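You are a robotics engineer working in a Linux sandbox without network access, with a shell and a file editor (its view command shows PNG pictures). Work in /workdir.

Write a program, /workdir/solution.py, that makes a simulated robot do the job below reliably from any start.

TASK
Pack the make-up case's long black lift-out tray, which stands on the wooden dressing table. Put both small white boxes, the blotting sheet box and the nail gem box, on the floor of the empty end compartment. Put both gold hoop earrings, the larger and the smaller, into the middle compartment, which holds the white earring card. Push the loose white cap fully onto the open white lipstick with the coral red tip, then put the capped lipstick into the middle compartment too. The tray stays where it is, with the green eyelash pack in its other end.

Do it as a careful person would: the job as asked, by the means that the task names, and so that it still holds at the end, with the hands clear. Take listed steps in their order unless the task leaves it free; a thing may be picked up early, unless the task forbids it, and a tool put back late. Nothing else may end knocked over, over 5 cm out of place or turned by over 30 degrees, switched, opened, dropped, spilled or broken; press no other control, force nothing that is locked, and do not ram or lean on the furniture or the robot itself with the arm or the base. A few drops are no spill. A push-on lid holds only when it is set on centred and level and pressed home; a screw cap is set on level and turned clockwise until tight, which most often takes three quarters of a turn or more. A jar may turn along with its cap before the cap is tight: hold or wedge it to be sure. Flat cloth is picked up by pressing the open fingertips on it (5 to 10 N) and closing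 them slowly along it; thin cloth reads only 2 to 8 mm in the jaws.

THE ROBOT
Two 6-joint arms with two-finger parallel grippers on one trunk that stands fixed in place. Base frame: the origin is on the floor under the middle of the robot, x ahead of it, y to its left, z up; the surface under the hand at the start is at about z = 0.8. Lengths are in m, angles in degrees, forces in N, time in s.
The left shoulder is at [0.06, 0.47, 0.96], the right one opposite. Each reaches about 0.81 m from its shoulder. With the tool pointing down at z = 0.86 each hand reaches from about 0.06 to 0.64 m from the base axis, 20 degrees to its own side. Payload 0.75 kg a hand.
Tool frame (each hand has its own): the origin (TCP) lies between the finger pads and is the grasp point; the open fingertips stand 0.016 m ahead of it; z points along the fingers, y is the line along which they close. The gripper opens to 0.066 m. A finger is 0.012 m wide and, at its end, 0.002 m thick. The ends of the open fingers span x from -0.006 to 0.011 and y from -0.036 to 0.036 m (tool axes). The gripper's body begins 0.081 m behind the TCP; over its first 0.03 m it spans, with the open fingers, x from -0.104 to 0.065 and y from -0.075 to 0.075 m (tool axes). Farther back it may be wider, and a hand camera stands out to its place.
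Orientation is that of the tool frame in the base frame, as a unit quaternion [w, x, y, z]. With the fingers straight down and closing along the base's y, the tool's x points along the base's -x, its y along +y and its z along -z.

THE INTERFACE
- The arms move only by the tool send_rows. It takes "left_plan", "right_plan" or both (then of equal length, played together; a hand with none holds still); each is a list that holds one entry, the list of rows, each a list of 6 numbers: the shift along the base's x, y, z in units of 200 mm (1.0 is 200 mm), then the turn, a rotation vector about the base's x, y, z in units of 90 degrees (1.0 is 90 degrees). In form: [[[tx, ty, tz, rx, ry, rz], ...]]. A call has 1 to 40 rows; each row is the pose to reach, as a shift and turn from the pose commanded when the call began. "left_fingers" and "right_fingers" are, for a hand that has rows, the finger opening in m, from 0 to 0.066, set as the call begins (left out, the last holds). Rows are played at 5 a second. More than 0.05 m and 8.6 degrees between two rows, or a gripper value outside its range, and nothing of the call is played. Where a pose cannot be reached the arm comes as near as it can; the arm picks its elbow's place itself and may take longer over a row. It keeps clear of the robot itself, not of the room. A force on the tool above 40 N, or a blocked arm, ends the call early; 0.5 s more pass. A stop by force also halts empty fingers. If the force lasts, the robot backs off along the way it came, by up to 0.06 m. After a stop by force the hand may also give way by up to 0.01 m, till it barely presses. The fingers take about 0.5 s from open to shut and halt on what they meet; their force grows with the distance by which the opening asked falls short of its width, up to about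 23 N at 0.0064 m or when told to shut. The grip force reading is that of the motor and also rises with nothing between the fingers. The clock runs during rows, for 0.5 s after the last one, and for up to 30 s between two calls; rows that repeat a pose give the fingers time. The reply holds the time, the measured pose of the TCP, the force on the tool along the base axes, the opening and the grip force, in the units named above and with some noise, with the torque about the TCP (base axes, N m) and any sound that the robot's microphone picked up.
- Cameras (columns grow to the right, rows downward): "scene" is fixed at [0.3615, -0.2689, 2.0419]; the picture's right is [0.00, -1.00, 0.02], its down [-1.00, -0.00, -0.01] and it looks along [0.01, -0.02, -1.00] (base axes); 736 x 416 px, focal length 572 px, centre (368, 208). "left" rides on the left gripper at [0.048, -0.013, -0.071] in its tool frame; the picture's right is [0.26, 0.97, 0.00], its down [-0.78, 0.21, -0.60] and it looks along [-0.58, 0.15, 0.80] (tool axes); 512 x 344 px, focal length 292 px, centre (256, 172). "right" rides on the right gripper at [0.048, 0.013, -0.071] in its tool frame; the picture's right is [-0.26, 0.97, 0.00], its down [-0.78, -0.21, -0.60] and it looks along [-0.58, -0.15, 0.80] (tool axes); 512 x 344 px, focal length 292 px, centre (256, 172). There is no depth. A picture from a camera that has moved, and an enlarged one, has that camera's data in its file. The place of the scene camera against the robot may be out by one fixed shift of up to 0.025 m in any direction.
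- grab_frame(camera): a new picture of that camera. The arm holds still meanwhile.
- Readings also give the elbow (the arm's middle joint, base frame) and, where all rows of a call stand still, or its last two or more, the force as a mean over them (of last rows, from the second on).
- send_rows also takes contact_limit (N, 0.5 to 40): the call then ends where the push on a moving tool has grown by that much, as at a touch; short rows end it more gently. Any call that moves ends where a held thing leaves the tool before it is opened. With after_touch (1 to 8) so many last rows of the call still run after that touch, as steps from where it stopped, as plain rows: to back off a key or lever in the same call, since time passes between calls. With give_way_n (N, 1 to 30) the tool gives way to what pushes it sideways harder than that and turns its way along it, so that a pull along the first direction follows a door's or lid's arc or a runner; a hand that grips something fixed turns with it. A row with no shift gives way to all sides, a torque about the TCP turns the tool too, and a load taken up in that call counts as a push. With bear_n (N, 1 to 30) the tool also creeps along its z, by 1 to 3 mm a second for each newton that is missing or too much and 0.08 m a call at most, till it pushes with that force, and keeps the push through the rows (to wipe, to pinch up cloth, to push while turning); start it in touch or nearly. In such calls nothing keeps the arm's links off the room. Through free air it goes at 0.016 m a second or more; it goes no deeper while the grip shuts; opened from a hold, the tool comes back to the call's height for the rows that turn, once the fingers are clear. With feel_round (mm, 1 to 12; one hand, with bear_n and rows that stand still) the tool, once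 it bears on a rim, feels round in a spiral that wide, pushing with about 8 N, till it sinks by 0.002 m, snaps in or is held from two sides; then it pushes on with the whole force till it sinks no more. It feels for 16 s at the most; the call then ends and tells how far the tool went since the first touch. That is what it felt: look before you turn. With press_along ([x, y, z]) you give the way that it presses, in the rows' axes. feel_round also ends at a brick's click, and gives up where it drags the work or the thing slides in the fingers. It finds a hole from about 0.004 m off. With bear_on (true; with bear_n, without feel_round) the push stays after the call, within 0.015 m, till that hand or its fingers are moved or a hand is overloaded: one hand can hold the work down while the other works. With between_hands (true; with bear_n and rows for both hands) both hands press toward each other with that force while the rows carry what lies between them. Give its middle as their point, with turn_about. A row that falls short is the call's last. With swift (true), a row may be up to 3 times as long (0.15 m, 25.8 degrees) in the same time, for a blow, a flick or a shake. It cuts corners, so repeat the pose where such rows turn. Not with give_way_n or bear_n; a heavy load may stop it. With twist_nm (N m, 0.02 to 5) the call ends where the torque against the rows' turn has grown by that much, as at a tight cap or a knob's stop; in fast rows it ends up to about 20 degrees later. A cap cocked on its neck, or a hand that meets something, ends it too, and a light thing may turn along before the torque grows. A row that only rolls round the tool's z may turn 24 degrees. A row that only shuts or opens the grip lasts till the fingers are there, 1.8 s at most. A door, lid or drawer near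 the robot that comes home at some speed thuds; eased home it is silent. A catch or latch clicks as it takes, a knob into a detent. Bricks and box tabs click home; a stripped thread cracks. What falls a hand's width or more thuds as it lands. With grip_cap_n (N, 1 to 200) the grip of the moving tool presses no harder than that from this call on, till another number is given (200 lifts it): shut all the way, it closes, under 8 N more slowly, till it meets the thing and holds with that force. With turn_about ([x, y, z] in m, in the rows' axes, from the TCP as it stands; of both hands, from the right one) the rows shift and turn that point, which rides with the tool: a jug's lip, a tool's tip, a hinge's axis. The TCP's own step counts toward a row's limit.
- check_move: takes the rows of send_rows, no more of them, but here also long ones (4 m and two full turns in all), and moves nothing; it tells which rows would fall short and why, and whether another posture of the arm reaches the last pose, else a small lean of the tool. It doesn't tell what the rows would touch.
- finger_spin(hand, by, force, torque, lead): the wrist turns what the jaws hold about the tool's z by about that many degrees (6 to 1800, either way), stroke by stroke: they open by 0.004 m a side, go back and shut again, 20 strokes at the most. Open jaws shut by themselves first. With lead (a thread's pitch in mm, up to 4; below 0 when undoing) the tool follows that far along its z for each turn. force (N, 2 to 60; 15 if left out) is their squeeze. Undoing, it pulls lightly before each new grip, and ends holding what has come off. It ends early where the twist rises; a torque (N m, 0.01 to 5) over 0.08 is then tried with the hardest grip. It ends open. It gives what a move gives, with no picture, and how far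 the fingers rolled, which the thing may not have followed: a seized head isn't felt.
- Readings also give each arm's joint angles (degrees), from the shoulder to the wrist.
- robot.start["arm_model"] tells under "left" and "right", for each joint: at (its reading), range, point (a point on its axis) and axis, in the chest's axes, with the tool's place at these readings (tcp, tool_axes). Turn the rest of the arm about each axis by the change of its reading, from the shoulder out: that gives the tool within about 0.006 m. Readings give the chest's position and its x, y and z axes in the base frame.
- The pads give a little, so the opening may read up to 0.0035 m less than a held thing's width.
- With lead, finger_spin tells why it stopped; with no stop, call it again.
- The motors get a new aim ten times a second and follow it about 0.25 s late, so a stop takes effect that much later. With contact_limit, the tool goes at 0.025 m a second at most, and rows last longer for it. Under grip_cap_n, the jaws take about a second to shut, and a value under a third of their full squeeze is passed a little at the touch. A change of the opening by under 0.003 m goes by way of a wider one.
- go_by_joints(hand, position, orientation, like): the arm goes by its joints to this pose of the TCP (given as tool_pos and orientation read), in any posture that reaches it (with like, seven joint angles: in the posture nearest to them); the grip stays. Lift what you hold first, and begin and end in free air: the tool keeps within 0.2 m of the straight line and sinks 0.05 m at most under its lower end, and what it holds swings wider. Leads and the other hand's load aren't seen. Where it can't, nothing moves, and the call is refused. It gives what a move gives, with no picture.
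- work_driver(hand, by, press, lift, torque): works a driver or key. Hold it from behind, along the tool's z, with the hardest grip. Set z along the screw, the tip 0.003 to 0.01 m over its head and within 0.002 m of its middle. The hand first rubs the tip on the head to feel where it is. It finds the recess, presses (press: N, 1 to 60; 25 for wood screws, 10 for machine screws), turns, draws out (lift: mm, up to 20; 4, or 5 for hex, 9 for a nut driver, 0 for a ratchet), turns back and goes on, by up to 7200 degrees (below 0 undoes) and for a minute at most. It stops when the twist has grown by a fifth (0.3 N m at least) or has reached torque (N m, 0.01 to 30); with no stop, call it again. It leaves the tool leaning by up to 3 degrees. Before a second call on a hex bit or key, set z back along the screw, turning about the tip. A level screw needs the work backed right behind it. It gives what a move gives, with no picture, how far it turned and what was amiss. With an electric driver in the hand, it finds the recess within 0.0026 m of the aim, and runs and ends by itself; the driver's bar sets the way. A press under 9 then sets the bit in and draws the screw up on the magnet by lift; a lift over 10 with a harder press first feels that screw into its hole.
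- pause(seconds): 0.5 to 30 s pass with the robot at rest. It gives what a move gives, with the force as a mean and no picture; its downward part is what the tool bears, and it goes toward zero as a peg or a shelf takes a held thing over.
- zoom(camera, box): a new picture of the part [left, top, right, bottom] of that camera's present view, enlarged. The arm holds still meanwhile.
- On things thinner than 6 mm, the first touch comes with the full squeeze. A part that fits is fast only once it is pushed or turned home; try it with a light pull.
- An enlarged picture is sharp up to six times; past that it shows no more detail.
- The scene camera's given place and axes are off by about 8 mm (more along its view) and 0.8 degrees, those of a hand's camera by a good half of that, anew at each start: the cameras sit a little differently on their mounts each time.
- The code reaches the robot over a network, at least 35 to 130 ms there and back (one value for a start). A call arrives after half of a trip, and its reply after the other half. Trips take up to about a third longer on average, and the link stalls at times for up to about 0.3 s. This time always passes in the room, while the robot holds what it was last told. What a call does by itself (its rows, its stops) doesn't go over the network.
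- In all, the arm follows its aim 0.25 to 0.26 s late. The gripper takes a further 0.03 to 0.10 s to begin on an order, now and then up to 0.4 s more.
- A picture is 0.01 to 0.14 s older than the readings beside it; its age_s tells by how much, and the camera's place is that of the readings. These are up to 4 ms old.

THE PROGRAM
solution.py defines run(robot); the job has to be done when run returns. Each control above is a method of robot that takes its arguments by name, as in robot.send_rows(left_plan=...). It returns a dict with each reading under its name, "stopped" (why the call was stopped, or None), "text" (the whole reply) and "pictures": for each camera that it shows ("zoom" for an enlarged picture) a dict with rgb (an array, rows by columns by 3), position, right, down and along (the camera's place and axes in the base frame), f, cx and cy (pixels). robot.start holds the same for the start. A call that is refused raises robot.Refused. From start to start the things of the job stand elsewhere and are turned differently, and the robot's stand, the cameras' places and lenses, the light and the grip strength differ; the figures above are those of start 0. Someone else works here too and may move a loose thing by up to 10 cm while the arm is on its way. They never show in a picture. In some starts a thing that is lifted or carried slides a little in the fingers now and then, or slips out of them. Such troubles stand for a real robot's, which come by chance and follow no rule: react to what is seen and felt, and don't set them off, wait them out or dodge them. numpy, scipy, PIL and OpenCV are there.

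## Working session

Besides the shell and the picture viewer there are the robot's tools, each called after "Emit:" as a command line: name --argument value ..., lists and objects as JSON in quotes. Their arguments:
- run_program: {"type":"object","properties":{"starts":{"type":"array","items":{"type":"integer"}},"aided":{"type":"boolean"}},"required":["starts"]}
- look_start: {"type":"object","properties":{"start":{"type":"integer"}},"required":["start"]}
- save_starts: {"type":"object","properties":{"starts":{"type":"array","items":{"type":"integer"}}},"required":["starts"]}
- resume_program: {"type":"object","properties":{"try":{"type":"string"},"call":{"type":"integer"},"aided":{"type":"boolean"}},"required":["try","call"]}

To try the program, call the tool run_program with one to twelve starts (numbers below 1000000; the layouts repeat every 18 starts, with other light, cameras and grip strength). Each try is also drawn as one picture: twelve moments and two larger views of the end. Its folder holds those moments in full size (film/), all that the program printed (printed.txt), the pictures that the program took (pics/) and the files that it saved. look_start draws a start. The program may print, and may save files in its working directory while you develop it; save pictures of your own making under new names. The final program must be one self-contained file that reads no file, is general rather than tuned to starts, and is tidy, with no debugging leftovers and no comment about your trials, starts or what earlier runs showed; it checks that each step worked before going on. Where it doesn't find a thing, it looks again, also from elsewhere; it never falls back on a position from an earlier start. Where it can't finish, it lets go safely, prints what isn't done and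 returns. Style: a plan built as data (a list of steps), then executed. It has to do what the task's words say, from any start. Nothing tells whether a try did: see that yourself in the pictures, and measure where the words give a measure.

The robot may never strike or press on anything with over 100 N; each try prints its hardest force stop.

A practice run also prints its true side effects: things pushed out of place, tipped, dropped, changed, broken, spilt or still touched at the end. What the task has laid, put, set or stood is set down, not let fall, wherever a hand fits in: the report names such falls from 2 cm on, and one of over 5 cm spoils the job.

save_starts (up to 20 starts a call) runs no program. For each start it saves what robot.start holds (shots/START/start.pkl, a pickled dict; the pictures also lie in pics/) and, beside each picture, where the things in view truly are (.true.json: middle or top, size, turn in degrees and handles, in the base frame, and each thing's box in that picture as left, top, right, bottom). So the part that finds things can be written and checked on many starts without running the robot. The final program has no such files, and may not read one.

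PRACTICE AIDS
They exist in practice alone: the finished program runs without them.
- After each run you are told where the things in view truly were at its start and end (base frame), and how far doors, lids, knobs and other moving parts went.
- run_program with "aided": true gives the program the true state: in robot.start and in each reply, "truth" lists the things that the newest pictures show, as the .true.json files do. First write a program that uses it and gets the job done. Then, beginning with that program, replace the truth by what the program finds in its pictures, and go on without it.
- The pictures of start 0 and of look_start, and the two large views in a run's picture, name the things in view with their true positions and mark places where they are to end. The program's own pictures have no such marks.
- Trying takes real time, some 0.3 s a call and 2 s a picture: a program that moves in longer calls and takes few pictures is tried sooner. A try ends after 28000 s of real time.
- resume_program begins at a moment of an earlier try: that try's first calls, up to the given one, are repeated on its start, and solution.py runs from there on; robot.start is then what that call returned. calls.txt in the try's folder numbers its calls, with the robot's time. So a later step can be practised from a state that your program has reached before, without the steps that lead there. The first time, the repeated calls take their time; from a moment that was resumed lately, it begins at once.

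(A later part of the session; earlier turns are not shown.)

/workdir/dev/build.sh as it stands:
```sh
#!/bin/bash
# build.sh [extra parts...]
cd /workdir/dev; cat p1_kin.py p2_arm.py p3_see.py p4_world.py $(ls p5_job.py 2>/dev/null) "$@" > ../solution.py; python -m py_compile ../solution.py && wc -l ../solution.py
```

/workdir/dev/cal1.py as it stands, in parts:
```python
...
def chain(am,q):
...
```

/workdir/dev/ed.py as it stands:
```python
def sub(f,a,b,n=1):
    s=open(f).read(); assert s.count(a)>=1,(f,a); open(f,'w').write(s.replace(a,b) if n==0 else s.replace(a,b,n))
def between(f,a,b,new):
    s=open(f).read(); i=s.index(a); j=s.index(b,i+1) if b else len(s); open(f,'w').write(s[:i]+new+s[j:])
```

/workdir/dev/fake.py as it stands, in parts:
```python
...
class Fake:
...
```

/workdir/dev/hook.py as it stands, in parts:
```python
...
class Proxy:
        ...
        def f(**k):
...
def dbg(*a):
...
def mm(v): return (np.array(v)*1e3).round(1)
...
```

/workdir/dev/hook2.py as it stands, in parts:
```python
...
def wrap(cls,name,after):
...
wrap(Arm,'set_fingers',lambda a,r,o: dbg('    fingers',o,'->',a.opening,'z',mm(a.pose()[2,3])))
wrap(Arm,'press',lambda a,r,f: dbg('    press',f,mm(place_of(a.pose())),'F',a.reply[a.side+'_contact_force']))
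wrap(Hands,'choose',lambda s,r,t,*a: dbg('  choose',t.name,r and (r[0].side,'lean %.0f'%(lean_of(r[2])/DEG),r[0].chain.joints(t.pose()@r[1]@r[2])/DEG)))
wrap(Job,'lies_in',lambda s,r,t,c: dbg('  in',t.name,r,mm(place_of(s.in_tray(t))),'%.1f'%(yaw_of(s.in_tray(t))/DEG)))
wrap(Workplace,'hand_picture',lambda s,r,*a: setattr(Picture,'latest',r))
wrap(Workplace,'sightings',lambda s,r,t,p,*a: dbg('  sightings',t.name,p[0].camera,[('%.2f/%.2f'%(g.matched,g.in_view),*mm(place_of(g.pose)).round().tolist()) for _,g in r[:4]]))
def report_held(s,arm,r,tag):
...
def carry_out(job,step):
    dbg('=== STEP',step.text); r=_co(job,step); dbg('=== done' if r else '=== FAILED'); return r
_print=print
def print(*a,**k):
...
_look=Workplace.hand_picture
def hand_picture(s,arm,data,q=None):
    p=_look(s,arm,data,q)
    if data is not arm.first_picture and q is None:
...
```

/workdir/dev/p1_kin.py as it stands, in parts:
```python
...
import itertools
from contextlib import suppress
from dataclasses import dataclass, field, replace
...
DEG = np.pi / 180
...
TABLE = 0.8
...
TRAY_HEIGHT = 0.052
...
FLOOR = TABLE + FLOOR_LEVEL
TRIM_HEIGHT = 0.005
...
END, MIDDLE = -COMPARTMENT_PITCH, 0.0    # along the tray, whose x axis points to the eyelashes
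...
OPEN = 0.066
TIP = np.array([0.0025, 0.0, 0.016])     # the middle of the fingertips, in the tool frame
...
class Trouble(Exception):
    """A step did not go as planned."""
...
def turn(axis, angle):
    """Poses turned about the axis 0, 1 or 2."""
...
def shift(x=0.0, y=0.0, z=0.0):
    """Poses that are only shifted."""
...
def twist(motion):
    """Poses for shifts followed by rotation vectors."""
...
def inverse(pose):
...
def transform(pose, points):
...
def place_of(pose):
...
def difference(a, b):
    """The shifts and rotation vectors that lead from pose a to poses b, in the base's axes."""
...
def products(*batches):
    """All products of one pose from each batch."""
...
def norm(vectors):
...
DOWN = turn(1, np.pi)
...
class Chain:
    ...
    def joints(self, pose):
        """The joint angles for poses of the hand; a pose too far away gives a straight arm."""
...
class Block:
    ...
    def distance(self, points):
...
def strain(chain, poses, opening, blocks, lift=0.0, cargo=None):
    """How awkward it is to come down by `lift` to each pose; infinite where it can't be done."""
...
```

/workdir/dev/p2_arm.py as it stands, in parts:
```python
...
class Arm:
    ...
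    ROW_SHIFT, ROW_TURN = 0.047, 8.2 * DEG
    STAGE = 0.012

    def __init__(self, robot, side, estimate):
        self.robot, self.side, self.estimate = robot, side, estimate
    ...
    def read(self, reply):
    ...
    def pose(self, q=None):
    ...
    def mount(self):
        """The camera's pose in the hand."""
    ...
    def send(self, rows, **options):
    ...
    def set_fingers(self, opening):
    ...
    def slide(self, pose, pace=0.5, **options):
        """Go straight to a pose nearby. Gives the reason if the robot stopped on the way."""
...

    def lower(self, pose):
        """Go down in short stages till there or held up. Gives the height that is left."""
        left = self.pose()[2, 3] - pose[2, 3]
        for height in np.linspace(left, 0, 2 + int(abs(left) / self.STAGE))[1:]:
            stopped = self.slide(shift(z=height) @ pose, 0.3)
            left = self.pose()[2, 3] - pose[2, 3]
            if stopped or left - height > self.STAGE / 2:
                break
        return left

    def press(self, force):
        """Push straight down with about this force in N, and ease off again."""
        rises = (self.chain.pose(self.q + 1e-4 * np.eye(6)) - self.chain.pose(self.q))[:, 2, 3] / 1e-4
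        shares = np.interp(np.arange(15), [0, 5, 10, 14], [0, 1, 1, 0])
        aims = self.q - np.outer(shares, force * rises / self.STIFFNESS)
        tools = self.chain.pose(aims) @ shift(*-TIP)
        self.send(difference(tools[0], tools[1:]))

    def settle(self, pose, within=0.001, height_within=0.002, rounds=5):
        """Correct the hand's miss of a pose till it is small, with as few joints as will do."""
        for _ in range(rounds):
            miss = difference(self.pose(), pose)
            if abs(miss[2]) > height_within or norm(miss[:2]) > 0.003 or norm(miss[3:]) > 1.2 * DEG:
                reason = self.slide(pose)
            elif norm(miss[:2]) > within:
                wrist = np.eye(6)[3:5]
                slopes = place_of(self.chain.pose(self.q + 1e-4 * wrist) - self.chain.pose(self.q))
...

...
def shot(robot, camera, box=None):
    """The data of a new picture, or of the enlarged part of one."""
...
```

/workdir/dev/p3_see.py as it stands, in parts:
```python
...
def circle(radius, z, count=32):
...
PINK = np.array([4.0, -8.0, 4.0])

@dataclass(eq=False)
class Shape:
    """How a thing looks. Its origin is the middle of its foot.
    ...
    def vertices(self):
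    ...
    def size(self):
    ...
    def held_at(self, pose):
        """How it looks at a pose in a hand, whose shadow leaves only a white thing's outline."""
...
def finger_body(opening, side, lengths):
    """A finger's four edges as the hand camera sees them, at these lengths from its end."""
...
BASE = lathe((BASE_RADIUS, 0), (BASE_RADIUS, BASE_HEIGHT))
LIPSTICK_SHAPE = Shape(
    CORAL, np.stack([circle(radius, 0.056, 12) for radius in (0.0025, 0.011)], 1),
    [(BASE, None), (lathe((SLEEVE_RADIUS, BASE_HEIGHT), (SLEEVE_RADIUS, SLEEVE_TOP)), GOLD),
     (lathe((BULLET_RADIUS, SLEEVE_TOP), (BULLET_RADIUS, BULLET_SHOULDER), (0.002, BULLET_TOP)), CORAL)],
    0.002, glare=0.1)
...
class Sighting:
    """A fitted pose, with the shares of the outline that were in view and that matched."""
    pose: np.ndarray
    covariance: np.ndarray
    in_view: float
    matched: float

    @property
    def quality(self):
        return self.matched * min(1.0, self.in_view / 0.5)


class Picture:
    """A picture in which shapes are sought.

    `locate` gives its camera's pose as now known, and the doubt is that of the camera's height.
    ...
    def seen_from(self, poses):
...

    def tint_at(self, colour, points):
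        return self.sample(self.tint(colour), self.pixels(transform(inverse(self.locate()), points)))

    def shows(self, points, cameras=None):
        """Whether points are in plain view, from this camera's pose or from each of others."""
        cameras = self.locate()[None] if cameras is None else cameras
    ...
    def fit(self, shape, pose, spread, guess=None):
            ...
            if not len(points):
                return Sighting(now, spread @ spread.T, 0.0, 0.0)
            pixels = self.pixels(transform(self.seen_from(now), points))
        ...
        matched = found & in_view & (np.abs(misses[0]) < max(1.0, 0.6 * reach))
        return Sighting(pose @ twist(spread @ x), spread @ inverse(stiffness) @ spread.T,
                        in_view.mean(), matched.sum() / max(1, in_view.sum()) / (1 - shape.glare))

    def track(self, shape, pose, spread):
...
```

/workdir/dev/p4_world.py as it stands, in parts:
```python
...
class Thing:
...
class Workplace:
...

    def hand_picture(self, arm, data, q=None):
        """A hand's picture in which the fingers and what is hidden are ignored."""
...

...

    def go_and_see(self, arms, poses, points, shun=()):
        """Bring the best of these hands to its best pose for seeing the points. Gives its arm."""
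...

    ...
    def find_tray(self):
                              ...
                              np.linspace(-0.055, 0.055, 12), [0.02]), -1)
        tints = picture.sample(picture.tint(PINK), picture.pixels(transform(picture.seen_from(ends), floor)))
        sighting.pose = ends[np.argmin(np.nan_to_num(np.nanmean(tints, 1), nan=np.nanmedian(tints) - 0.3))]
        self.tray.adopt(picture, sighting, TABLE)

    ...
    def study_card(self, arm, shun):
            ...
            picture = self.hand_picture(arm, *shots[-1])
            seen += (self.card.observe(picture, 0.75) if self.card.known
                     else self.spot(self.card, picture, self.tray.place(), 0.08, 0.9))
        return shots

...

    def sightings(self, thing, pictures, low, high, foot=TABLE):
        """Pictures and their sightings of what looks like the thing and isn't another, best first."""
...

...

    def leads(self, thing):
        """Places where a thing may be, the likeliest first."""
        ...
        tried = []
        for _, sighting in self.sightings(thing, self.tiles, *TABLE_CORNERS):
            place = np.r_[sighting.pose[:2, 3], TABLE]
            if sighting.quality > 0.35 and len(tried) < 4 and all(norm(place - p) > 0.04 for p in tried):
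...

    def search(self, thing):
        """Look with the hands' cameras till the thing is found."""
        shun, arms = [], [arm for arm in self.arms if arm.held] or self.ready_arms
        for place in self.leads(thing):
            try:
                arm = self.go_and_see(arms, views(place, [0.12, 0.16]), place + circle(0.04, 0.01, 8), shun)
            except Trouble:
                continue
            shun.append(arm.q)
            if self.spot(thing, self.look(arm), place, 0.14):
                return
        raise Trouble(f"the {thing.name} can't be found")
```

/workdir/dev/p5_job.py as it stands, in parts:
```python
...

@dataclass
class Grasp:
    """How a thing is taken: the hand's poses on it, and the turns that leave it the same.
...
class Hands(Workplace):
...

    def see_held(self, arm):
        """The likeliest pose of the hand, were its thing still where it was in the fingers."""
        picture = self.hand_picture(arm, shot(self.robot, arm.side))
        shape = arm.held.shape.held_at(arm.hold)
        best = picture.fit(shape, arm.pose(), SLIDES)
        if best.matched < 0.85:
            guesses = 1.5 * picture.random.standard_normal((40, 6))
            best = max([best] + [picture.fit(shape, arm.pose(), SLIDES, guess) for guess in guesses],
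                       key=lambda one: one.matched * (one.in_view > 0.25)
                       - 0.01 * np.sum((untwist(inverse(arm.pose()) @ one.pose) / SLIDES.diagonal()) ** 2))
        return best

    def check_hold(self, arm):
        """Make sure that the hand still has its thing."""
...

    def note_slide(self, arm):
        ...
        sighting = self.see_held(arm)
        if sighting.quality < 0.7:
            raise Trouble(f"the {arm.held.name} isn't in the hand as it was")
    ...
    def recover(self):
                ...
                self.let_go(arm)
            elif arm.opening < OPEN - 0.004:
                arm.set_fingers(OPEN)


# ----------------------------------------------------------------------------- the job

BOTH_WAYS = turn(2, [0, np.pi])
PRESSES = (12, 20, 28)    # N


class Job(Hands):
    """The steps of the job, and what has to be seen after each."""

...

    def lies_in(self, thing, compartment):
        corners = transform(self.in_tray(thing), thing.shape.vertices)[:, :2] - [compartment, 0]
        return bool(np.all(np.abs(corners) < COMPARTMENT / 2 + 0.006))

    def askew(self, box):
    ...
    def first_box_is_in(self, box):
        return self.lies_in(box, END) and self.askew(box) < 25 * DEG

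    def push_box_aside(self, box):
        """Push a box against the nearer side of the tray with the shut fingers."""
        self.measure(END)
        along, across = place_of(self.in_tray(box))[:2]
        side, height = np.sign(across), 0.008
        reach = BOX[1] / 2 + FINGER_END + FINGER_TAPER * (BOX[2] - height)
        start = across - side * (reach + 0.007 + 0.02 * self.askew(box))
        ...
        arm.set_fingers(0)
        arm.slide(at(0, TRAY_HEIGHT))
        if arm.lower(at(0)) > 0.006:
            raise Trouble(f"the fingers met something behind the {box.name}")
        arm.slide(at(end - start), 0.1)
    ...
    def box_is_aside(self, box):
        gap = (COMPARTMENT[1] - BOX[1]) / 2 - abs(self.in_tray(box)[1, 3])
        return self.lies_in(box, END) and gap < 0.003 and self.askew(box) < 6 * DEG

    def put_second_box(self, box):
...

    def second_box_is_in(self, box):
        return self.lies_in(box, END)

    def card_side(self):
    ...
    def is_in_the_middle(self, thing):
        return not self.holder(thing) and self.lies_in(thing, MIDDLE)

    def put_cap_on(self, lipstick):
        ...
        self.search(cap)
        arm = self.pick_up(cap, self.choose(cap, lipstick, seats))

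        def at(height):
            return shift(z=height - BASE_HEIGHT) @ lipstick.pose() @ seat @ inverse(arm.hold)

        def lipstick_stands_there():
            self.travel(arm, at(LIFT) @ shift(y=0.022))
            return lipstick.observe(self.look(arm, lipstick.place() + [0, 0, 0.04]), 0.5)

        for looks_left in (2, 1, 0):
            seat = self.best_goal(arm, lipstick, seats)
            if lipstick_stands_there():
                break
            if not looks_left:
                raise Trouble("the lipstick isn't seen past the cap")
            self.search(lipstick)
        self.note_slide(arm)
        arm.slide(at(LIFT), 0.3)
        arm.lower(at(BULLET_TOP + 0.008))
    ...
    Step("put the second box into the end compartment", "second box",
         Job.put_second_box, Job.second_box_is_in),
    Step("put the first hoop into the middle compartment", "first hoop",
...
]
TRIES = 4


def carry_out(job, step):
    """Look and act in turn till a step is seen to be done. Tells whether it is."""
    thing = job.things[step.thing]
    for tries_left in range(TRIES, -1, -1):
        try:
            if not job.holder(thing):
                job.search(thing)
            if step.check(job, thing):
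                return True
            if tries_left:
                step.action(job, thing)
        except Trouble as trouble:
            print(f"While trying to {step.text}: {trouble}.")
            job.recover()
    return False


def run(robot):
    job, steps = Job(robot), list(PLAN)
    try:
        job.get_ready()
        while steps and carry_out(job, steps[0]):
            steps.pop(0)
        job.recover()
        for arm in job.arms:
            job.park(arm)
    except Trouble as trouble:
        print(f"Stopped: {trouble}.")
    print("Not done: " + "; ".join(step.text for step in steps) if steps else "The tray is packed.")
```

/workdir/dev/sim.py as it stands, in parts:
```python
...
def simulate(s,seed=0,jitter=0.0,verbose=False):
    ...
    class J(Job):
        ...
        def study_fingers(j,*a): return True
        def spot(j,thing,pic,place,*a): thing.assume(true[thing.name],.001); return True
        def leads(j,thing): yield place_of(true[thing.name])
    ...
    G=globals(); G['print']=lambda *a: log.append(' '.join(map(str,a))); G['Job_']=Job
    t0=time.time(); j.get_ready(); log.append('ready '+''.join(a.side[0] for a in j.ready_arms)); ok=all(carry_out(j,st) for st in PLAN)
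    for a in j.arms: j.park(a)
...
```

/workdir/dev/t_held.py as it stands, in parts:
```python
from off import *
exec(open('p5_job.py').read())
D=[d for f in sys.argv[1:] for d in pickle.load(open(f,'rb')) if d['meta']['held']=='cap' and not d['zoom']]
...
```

View /tmp/s.png

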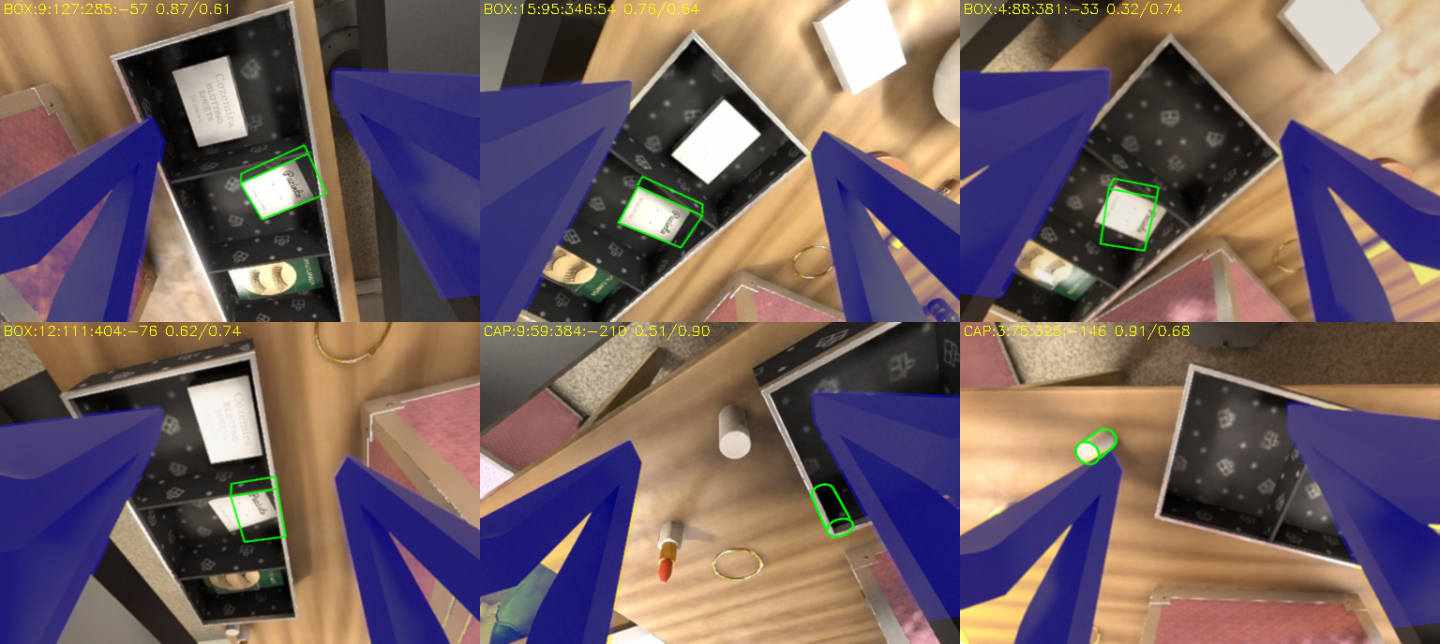

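```bash
cd /workdir/dev; python - <<'E'
from ed import *
# --- perception
sub('p3_see.py','''    def tint_at(self, colour, points):
        return self.sample(self.tint(colour), self.pixels(transform(inverse(self.locate()), points)))

''','''    def tint_at(self, colour, points):
        pixels = self.pixels(transform(inverse(self.locate()), points))
        return self.sample(self.tint(colour), pixels)

''')
sub('p3_see.py','''    """A fitted pose, with the shares of the outline that were in view and that matched."""
    pose: np.ndarray
    covariance: np.ndarray
    in_view: float
    matched: float

    @property
    def quality(self):
        return self.matched * min(1.0, self.in_view / 0.5)
''','''    """A fitted pose, with the shares of the outline that were in view and that matched.

    The surprise is the distance from the expected pose, in standard deviations.
    """
    pose: np.ndarray
    covariance: np.ndarray
    in_view: float = 0.0
    matched: float = 0.0
    surprise: float = 0.0

    @property
    def quality(self):
        return self.matched * min(1.0, self.in_view / 0.5)
''')
sub('p3_see.py','return Sighting(now, spread @ spread.T, 0.0, 0.0)','return Sighting(now, spread @ spread.T)')
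sub('p3_see.py','''        return Sighting(pose @ twist(spread @ x), spread @ inverse(stiffness) @ spread.T,
                        in_view.mean(), matched.sum() / max(1, in_view.sum()) / (1 - shape.glare))''','''        return Sighting(pose @ twist(spread @ x), spread @ inverse(stiffness) @ spread.T,
                        in_view.mean(), matched.sum() / max(1, in_view.sum()) / (1 - shape.glare),
                        norm(x))''')
# --- arm: easing off
between('p2_arm.py','    def lower(self, pose):','    def settle(','''    def lower(self, pose):
        """Go down in short stages till there or held up. Gives the height that is left."""
        left = self.pose()[2, 3] - pose[2, 3]
        for height in np.linspace(left, 0, 2 + int(abs(left) / self.STAGE))[1:]:
            stopped = self.slide(shift(z=height) @ pose, 0.3)
            left = self.pose()[2, 3] - pose[2, 3]
            if stopped or left - height > self.STAGE / 2:
                break
        force = self.reply[self.side + "_contact_force"][2]
        if force > self.LEANING:
            self.push(np.array([0.5, 1, 1]) * (2 - force))
        return left

    def push(self, forces):
        """Add these downward forces in N to the hand's push, one after the other."""
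        nudged = self.chain.pose(self.q + 1e-4 * np.eye(6))
        rises = (nudged - self.chain.pose(self.q))[:, 2, 3] / 1e-4
        aims = self.q - np.outer(np.r_[0, forces], rises / self.STIFFNESS)
        tools = self.chain.pose(aims) @ shift(*-TIP)
        self.send(difference(tools[0], tools[1:]))

    def press(self, force):
        """Push straight down with about this force in N, and ease off again."""
        self.push(np.interp(np.arange(1, 15), [0, 5, 10, 14], [0, force, force, 0]))

''')
sub('p2_arm.py','''    STAGE = 0.012
''','''    STAGE = 0.012
    LEANING = 14    # N; a force reading beyond the joints' friction
''')
# --- world
between('p4_world.py','    def hand_picture(','    def go_and_see(','''    def hand_picture(self, arm, data, q=None, past_load=True):
        """A hand's picture in which the fingers, their load and what is hidden are ignored."""
        q = arm.q if q is None else q
        picture = Picture(arm.side, data, lambda: arm.pose(q) @ arm.mount(),
                          0.002 if arm.calibrated else 0.015)
        for side in (1, -1):
            picture.hide(arm.pose(q), finger_body(arm.opening, side, [0, 0.06]))
        if arm.held and past_load:
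            picture.hide(arm.pose(q) @ arm.hold, arm.held.shape.vertices)
        picture.blocks = self.furniture()[1:]
        if self.tray.known:
            picture.blocks += tray_walls(self.tray.pose() @ shift(z=-TRIM_HEIGHT / 2))
        return picture

    def look(self, arm, closely_at=None):
        """A new picture of a hand; enlarged round a place, if one is given."""
        box = None
        if closely_at is not None:
            view = self.hand_picture(arm, arm.first_picture)
            middle = view.pixels(transform(inverse(view.locate()), np.array([closely_at])))[0]
            corner = np.clip(middle - view.size / 4, 0, view.size / 2)
            box = np.r_[corner, corner + view.size / 2]
        return self.hand_picture(arm, shot(self.robot, arm.side, box))

    def view_costs(self, arm, poses, points, shun=()):
        """How poorly each pose suits for seeing the points afresh."""
        costs = strain(arm.chain, poses, OPEN, self.furniture() + [CLUTTER])
        usable = np.isfinite(costs)
        if usable.any():
            q, view = arm.chain.joints(poses[usable]), self.hand_picture(arm, arm.first_picture)
            hidden = 1 - view.shows(points, poses[usable] @ arm.mount()).mean(1)
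            novelty = np.min([norm((q - other) * [1.5, 1.5, 1.5, 1, 1, 0.4]) for other in shun]
                             or [0], 0)
            way = np.abs(q - arm.q).max(1)
            costs[usable] = 0.4 * costs[usable] + 6 * hidden + 0.2 * way - novelty
        return costs

''')
sub('p4_world.py','''        tints = picture.sample(picture.tint(PINK), picture.pixels(transform(picture.seen_from(ends), floor)))
        sighting.pose = ends[np.argmin(np.nan_to_num(np.nanmean(tints, 1), nan=np.nanmedian(tints) - 0.3))]
''','''        greens = picture.tint_at(-PINK, transform(ends, floor))
        greens = np.nan_to_num(greens, nan=np.nanmedian(greens) + 0.3)
        sighting.pose = ends[greens.mean(1).argmax()]
''')
sub('p4_world.py','''            seen += (self.card.observe(picture, 0.75) if self.card.known
                     else self.spot(self.card, picture, self.tray.place(), 0.08, 0.9))
''','''            if self.card.known:
                seen += self.card.observe(picture, 0.75)
            elif sighting := self.spot(self.card, picture, self.tray.place(), 0.08, 0.9):
                self.card.adopt(picture, sighting, FLOOR)
                seen += 1
''')
between('p4_world.py','    def sightings(','    def leads(','''    def plausible(self, thing, place):
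        """Whether a thing can stand at a place, where neither its twin nor the card is seen."""
        twins = [other for other in self.things.values()
                 if other.known and other is not thing and other.shape is thing.shape]
        clearance = min(wall.distance(place) for wall in tray_walls(self.tray.pose()))
        left_there = thing.known and norm(thing.place() - place) < 0.05
        on_card = self.card.known and self.card.block().distance(place) < 0.005
        return (clearance > thing.shape.size[1] / 2 - 0.008 and (left_there or not on_card)
                and all(norm(place - twin.place()) > 0.012 for twin in twins))

    def sightings(self, thing, picture, low, high, foot=TABLE):
        """What may be the thing in a picture, between two corners."""
        return [sighting for sighting in picture.find(thing.shape, low, high, foot)
                if self.plausible(thing, np.r_[sighting.pose[:2, 3], FLOOR])]

    def spot(self, thing, picture, place, reach, least=0.6):
        """The best sighting of a thing round a place, the nearer the better, or None."""
        found = [sighting for span in (0.015, reach) for sighting in self.sightings(
            thing, picture, place[:2] - span, place[:2] + span, self.ground(place))]
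        return max((sighting for sighting in found if sighting.quality > least), default=None,
                   key=lambda sighting: sighting.quality - 3 * norm(place_of(sighting.pose) - place))

''')
sub('p4_world.py','''        for _, sighting in self.sightings(thing, self.tiles, *TABLE_CORNERS):
''','''        found = [one for tile in self.tiles for one in self.sightings(thing, tile, *TABLE_CORNERS)]
        for sighting in sorted(found, key=lambda one: -one.quality):
''')
between('p4_world.py','    def search(self, thing):',None,'''    def search(self, thing):
        """Look with the hands' cameras till the thing is seen where a clue or a first look put it."""
        shun = []
        for place in self.leads(thing):
            for _ in range(2):
                try:
                    arm = self.go_and_see(self.ready_arms, views(place, [0.12, 0.16]),
                                          place + circle(0.04, 0.01, 8), shun)
                except Trouble:
                    break
                shun.append(arm.q)
                picture = self.look(arm)
                if not (sighting := self.spot(thing, picture, place, 0.14)):
                    break
                expected, place = place, place_of(sighting.pose)
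                if norm(place[:2] - expected[:2]) < 0.025:
                    thing.adopt(picture, sighting, self.ground(place))
                    return
        raise Trouble(f"the {thing.name} can't be found")
''')
# --- job
between('p5_job.py','    def see_held(','    def check_hold(','''    def see_held(self, arm):
        """The likeliest pose of the hand, were its thing still where it was in the fingers."""
        picture = self.hand_picture(arm, shot(self.robot, arm.side), past_load=False)
        shape = arm.held.shape.held_at(arm.hold)
        fits = [picture.fit(shape, arm.pose(), SLIDES)]
        if fits[0].quality < 0.85:
            fits += [picture.fit(shape, arm.pose(), SLIDES, guess)
                     for guess in 1.5 * picture.random.standard_normal((40, 6))]
        return max(fits, key=lambda fit: fit.quality - 0.01 * fit.surprise**2)

''')
sub('p5_job.py','if sighting.quality < 0.7:','if sighting.quality < 0.5:')
sub('p5_job.py','''        arm.slide(at(0, TRAY_HEIGHT))
        if arm.lower''','''        arm.slide(at(0, TRAY_HEIGHT))
        self.expect(box, arm, 0.4)
        if arm.lower''')
between('p5_job.py','        def lipstick_stands_there():','        self.note_slide(arm)\n        arm.slide(at(LIFT), 0.3)','''        def lipstick_stands_there():
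            aside = shift(*circle(0.028, 0, 16).T)
            self.go_and_see([arm], products(aside, at(LIFT + np.array([0.002, 0.015]))),
                            transform(lipstick.pose(), lipstick.shape.vertices[len(BASE):]))
            return lipstick.observe(self.look(arm, lipstick.place() + [0, 0, 0.04]), 0.5)

        if not (lipstick_stands_there() or lipstick_stands_there()):
            raise Trouble("the lipstick isn't seen where it was")
''')
sub('p5_job.py','''        arm = self.pick_up(cap, self.choose(cap, lipstick, seats))

''','''        arm = self.pick_up(cap, self.choose(cap, lipstick, seats))
        seat = self.best_goal(arm, lipstick, seats)

''')
E
cat > t_look.py <<'E'
"""visibility of the lipstick past the cap for each tilt"""
from off import *
exec(open('p5_job.py').read())
from fake import Fake
j=Job(Fake(0))
for arm in j.arms:
  arm.held=j.things['cap']; arm.opening=.02
  for tilt in range(-50,51,10):
    arm.hold=inverse(shift(z=.024)@DOWN@turn(1,tilt*DEG)); lip=shift(.4,arm.chain.shoulder[1],TABLE)
    view=j.hand_picture(arm,arm.first_picture); pts=transform(lip,LIPSTICK_SHAPE.vertices[len(BASE):]); out=[]
    for r,hs in ((.022,[.002]),(.028,[.002,.015]),(.036,[.002,.015])):
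        poses=products(shift(*circle(r,0,16).T),shift(z=LIFT+np.array(hs))@lip@inverse(arm.hold)); v=view.shows(pts,poses@arm.mount()).mean(1); out.append('%.2f n=%d'%(v.max(),(v>.95).sum()))
    print(arm.side,tilt,out)
E
python t_look.py
```

```text
left -50 ['0.32 n=0', '0.40 n=0', '0.57 n=0']
left -40 ['0.64 n=0', '0.74 n=0', '0.84 n=0']
left -30 ['0.90 n=0', '0.96 n=1', '1.00 n=2']
left -20 ['1.00 n=2', '1.00 n=4', '1.00 n=7']
left -10 ['1.00 n=5', '1.00 n=11', '1.00 n=9']
left 0 ['1.00 n=10', '1.00 n=15', '1.00 n=14']
left 10 ['1.00 n=9', '1.00 n=20', '1.00 n=20']
left 20 ['1.00 n=5', '1.00 n=14', '1.00 n=15']
left 30 ['0.78 n=0', '1.00 n=4', '1.00 n=10']
left 40 ['1.00 n=2', '1.00 n=5', '1.00 n=5']
left 50 ['1.00 n=4', '1.00 n=7', '1.00 n=6']
right -50 ['0.31 n=0', '0.40 n=0', '0.54 n=0']
right -40 ['0.61 n=0', '0.70 n=0', '0.82 n=0']
right -30 ['0.89 n=0', '0.94 n=0', '1.00 n=1']
right -20 ['1.00 n=2', '1.00 n=4', '1.00 n=6']
right -10 ['1.00 n=5', '1.00 n=9', '1.00 n=9']
right 0 ['1.00 n=10', '1.00 n=14', '1.00 n=14']
right 10 ['1.00 n=9', '1.00 n=20', '1.00 n=20']
right 20 ['1.00 n=5', '1.00 n=14', '1.00 n=16']
right 30 ['0.78 n=0', '0.98 n=5', '1.00 n=11']
right 40 ['1.00 n=3', '1.00 n=6', '1.00 n=5']
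right 50 ['1.00 n=4', '1.00 n=7', '1.00 n=6']
```

```bash
cd /workdir/dev; python - <<'E'
from ed import *
between('p5_job.py','        def lipstick_stands_there():','        self.note_slide(arm)\n        arm.slide(at(LIFT), 0.3)','''        def lipstick_stands_there():
            poses = products(shift(*circle(0.034, 0, 16).T), at(LIFT + np.array([0.002, 0.015])))
            points, shun = transform(lipstick.pose(), lipstick.shape.vertices[len(BASE):]), []
            for _ in range(2):
                shun.append(self.go_and_see([arm], poses, points, shun).q)
                if lipstick.observe(self.look(arm, lipstick.place() + [0, 0, 0.04]), 0.5):
                    return True
            return False

        if not lipstick_stands_there():
            raise Trouble("the lipstick isn't seen where it was")
''')
sub('p5_job.py','''            elif arm.opening < OPEN - 0.004:
                arm.set_fingers(OPEN)
''','''            elif arm.opening < OPEN - 0.004:
                arm.set_fingers(OPEN)

    def withdraw(self):
        """Set down what is still held, wherever that is, and take the arms away."""
        for arm in self.arms:
            with suppress(Trouble):
                if arm.held:
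                    arm.lower(shift(z=TABLE - (arm.pose() @ arm.hold)[2, 3]) @ arm.pose())
                    self.let_go(arm)
                self.park(arm)
''')
sub('p5_job.py','''        return self.lies_in(box, END) and self.askew(box) < 25 * DEG
''','''        return self.both_boxes_are_in() or self.lies_in(box, END) and self.askew(box) < 25 * DEG
''')
sub('p5_job.py','''        return self.lies_in(box, END) and gap < 0.003 and self.askew(box) < 6 * DEG
''','''        return self.both_boxes_are_in() or gap < 0.003 and self.askew(box) < 6 * DEG
''')
sub('p5_job.py','''    def second_box_is_in(self, box):
        return self.lies_in(box, END)
''','''    def both_boxes_are_in(self, _=None):
        return all(self.lies_in(self.things[name], END) for name in ("first box", "second box"))
''')
sub('p5_job.py','''    def lies_in(self, thing, compartment):
''','''    def lies_in(self, thing, compartment):
        if not thing.known or self.holder(thing):
            return False
''')
sub('p5_job.py','return not self.holder(thing) and self.lies_in(thing, MIDDLE)','return self.lies_in(thing, MIDDLE)')
sub('p5_job.py','Job.second_box_is_in','Job.both_boxes_are_in')
sub('p5_job.py','@dataclass\nclass Step:','@dataclass(eq=False)\nclass Step:')
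between('p5_job.py','TRIES = 4',None,'''TRIES = 4
ROUNDS = 14


def carry_out(job, step):
    """Look and act in turn till a step is seen to be done. Tells whether it had to act."""
    thing = job.things[step.thing]
    for tries in range(TRIES + 1):
        if not job.holder(thing):
            job.search(thing)
        if step.check(job, thing):
            return tries > 0
        if tries < TRIES:
            step.action(job, thing)
    raise Trouble("it isn't seen to be done")


def execute(job, plan):
    """Go through the plan till a whole round finds nothing to do. Gives the steps that are left."""
    troubles = Counter()
    for _ in range(ROUNDS):
        left, acted = list(plan), False
        try:
            job.recover()
            while left:
                acted |= carry_out(job, left[0])
                left.pop(0)
        except Trouble as trouble:
            print(f"While trying to {left[0].text}: {trouble}.")
            troubles[left[0]] += 1
        if not (left or acted) or left and troubles[left[0]] > TRIES:
            break
    return left


def run(robot):
    job, left = Job(robot), PLAN
    try:
        job.get_ready()
        left = execute(job, PLAN)
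        job.recover()
    except Trouble as trouble:
        print(f"Stopped: {trouble}.")
    job.withdraw()
    print("Not done: " + "; ".join(step.text for step in left) if left else "The tray is packed.")
''')
sub('p1_kin.py','from contextlib','from collections import Counter\nfrom contextlib')
# hooks
sub('hook2.py','''wrap(Workplace,'sightings',lambda s,r,t,p,*a: dbg('  sightings',t.name,p[0].camera,[('%.2f/%.2f'%(g.matched,g.in_view),*mm(place_of(g.pose)).round().tolist()) for _,g in r[:4]]))''','''wrap(Workplace,'sightings',lambda s,r,t,p,lo,hi,*a: hi[0]-lo[0]>.04 and dbg('  sightings',t.name,p.camera,[('%.2f/%.2f'%(g.matched,g.in_view),*mm(place_of(g.pose)).round().tolist()) for g in r[:3]]))''')
sub('hook2.py',"dbg('=== done' if r else '=== FAILED'); return r","dbg('=== done'); return r")
sub('hook2.py',"""def hand_picture(s,arm,data,q=None):
    p=_look(s,arm,data,q)""","""def hand_picture(s,arm,data,q=None,**k):
    p=_look(s,arm,data,q,**k)""")
sub('hook2.py',"wrap(Workplace,'hand_picture',lambda s,r,*a:","wrap(Workplace,'hand_picture',lambda s,r,*a,**k:")
sub('hook2.py',"wrap(Job,'lies_in',lambda s,r,t,c: dbg(","wrap(Job,'lies_in',lambda s,r,t,c: t.known and dbg(")
sub('hook2.py',"wrap(Arm,'press'","wrap(Arm,'push',lambda a,r,f: len(f)<5 and dbg('    ease',f[-1],'F',a.reply[a.side+'_contact_force']))\nwrap(Arm,'press'")
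sub('sim.py',"def spot(j,thing,pic,place,*a): thing.assume(true[thing.name],.001); return True","def spot(j,thing,pic,place,*a): return Sighting(true[thing.name],None,1,1)")
sub('sim.py',"ok=all(carry_out(j,st) for st in PLAN)","ok=not execute(j,PLAN)")
E
cat fake.py; python sim.py 'range(0,18,2)' '[0]' > /tmp/s1.txt & python sim.py 'range(1,18,2)' '[1]' > /tmp/s2.txt; wait; cat /tmp/s1.txt /tmp/s2.txt | cut -c1-260; ./build.sh hook.py hook2.py
```

```text
"""crude kinematic stand-in robot for smoke tests (no pictures of its own)"""
import pickle,json,numpy as np
from scipy.spatial.transform import Rotation as R
class Fake:
    class Refused(Exception): pass
    def __init__(s,n):
        s.start=pickle.load(open(f'/workdir/shots/{n}/start.pkl','rb')); s.start['truth']=sum([json.load(open(f'/workdir/shots/{n}/pics/000_{c}.true.json'))['things'] for c in('scene','left','right')],[]); s.r=dict(s.start); s.t=0
    def send_rows(s,**k):
        for h in('left','right'):
            if h+'_plan' in k:
                rows=np.array(k[h+'_plan'][0]); d=np.diff(np.r_[np.zeros((1,6)),rows],axis=0); assert len(rows)<=40 and np.linalg.norm(d[:,:3],axis=1).max()<.25 and np.linalg.norm(d[:,3:],axis=1).max()<8.6/90
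                s.r=dict(s.r); s.r[h+'_tool_pos']=list(np.array(s.r[h+'_tool_pos'])+rows[-1,:3]*.2); s.t+=len(rows)*.2+.6; s.r['time']=s.t
                s.r[h+'_orientation']=list(np.roll((R.from_rotvec(rows[-1,3:]*np.pi/2)*R.from_quat(np.roll(s.r[h+'_orientation'],-1))).as_quat(),1))
        return s.r
    def grab_frame(s,camera): return dict(stopped=None,pictures=s.start['pictures'])
    def zoom(s,camera,box): return dict(stopped=None,pictures={'zoom':s.start['pictures'][camera]})
0 0 OK t=250 cpu 7 ready r | r0 | r15 | r15 | r0 | r0
2 0 OK t=294 cpu 9 ready lr | l0 | l0 | l10 | r0 | r15
4 0 OK t=279 cpu 8 ready lr | l10 | l0 | l25 | r0 | r0
6 0 OK t=327 cpu 10 ready lr | l5 | r0 | l5 | r0 | l10 | r0 | r10
8 0 OK t=269 cpu 6 ready lr | l5 | l0 | l30 | r0 | r0
10 0 OK t=286 cpu 6 ready lr | l0 | l0 | l10 | r0 | r25
12 0 OK t=295 cpu 7 ready lr | l0 | l0 | l15 | r15 | r0
14 0 OK t=276 cpu 7 ready lr | l0 | l0 | l10 | r5 | r10
16 0 OK t=325 cpu 10 ready lr | l5 | r0 | l5 | r0 | l5 | r0 | r10
1 1 OK t=286 cpu 8 ready lr | l0 | l0 | l0 | r5 | r0
3 1 OK t=328 cpu 10 ready lr | l5 | l0 | l0 | r25 | r0 | While trying to put the capped lipstick into the middle compartment: the hand can't bring the lipstick to its place. | r20
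5 1 OK t=274 cpu 7 ready lr | l0 | l0 | l20 | r0 | r0
7 1 OK t=259 cpu 7 ready l | l0 | l0 | l5 | l20 | l0
9 1 OK t=327 cpu 9 ready lr | l5 | r0 | l5 | r0 | l0 | r0 | r0
11 1 OK t=274 cpu 6 ready lr | l0 | l0 | l20 | r0 | r0
13 1 OK t=287 cpu 8 ready lr | l0 | l0 | l15 | r0 | r0
15 1 OK t=280 cpu 8 ready lr | l0 | l5 | l25 | r5 | r0
17 1 OK t=292 cpu 9 ready lr | l10 | l5 | l30 | r0 | r0
1815 ../solution.py
```

```bash
cd /workdir/dev; python - <<'E'
from ed import *
sub('p5_job.py','''        return self.both_boxes_are_in() or gap < 0.003 and self.askew(box) < 6 * DEG
''','''        aside = self.lies_in(box, END) and gap < 0.003 and self.askew(box) < 6 * DEG
        return aside or self.both_boxes_are_in()
''')
sub('p5_job.py','''with the shut fingers."""
        self.measure(END)
''','''with the shut fingers."""
        if not self.first_box_is_in(box):
            raise Trouble(f"the {box.name} no longer lies in the end compartment")
        self.measure(END)
''')
E
./build.sh hook.py hook2.py
```

```text
1818 ../solution.py
```

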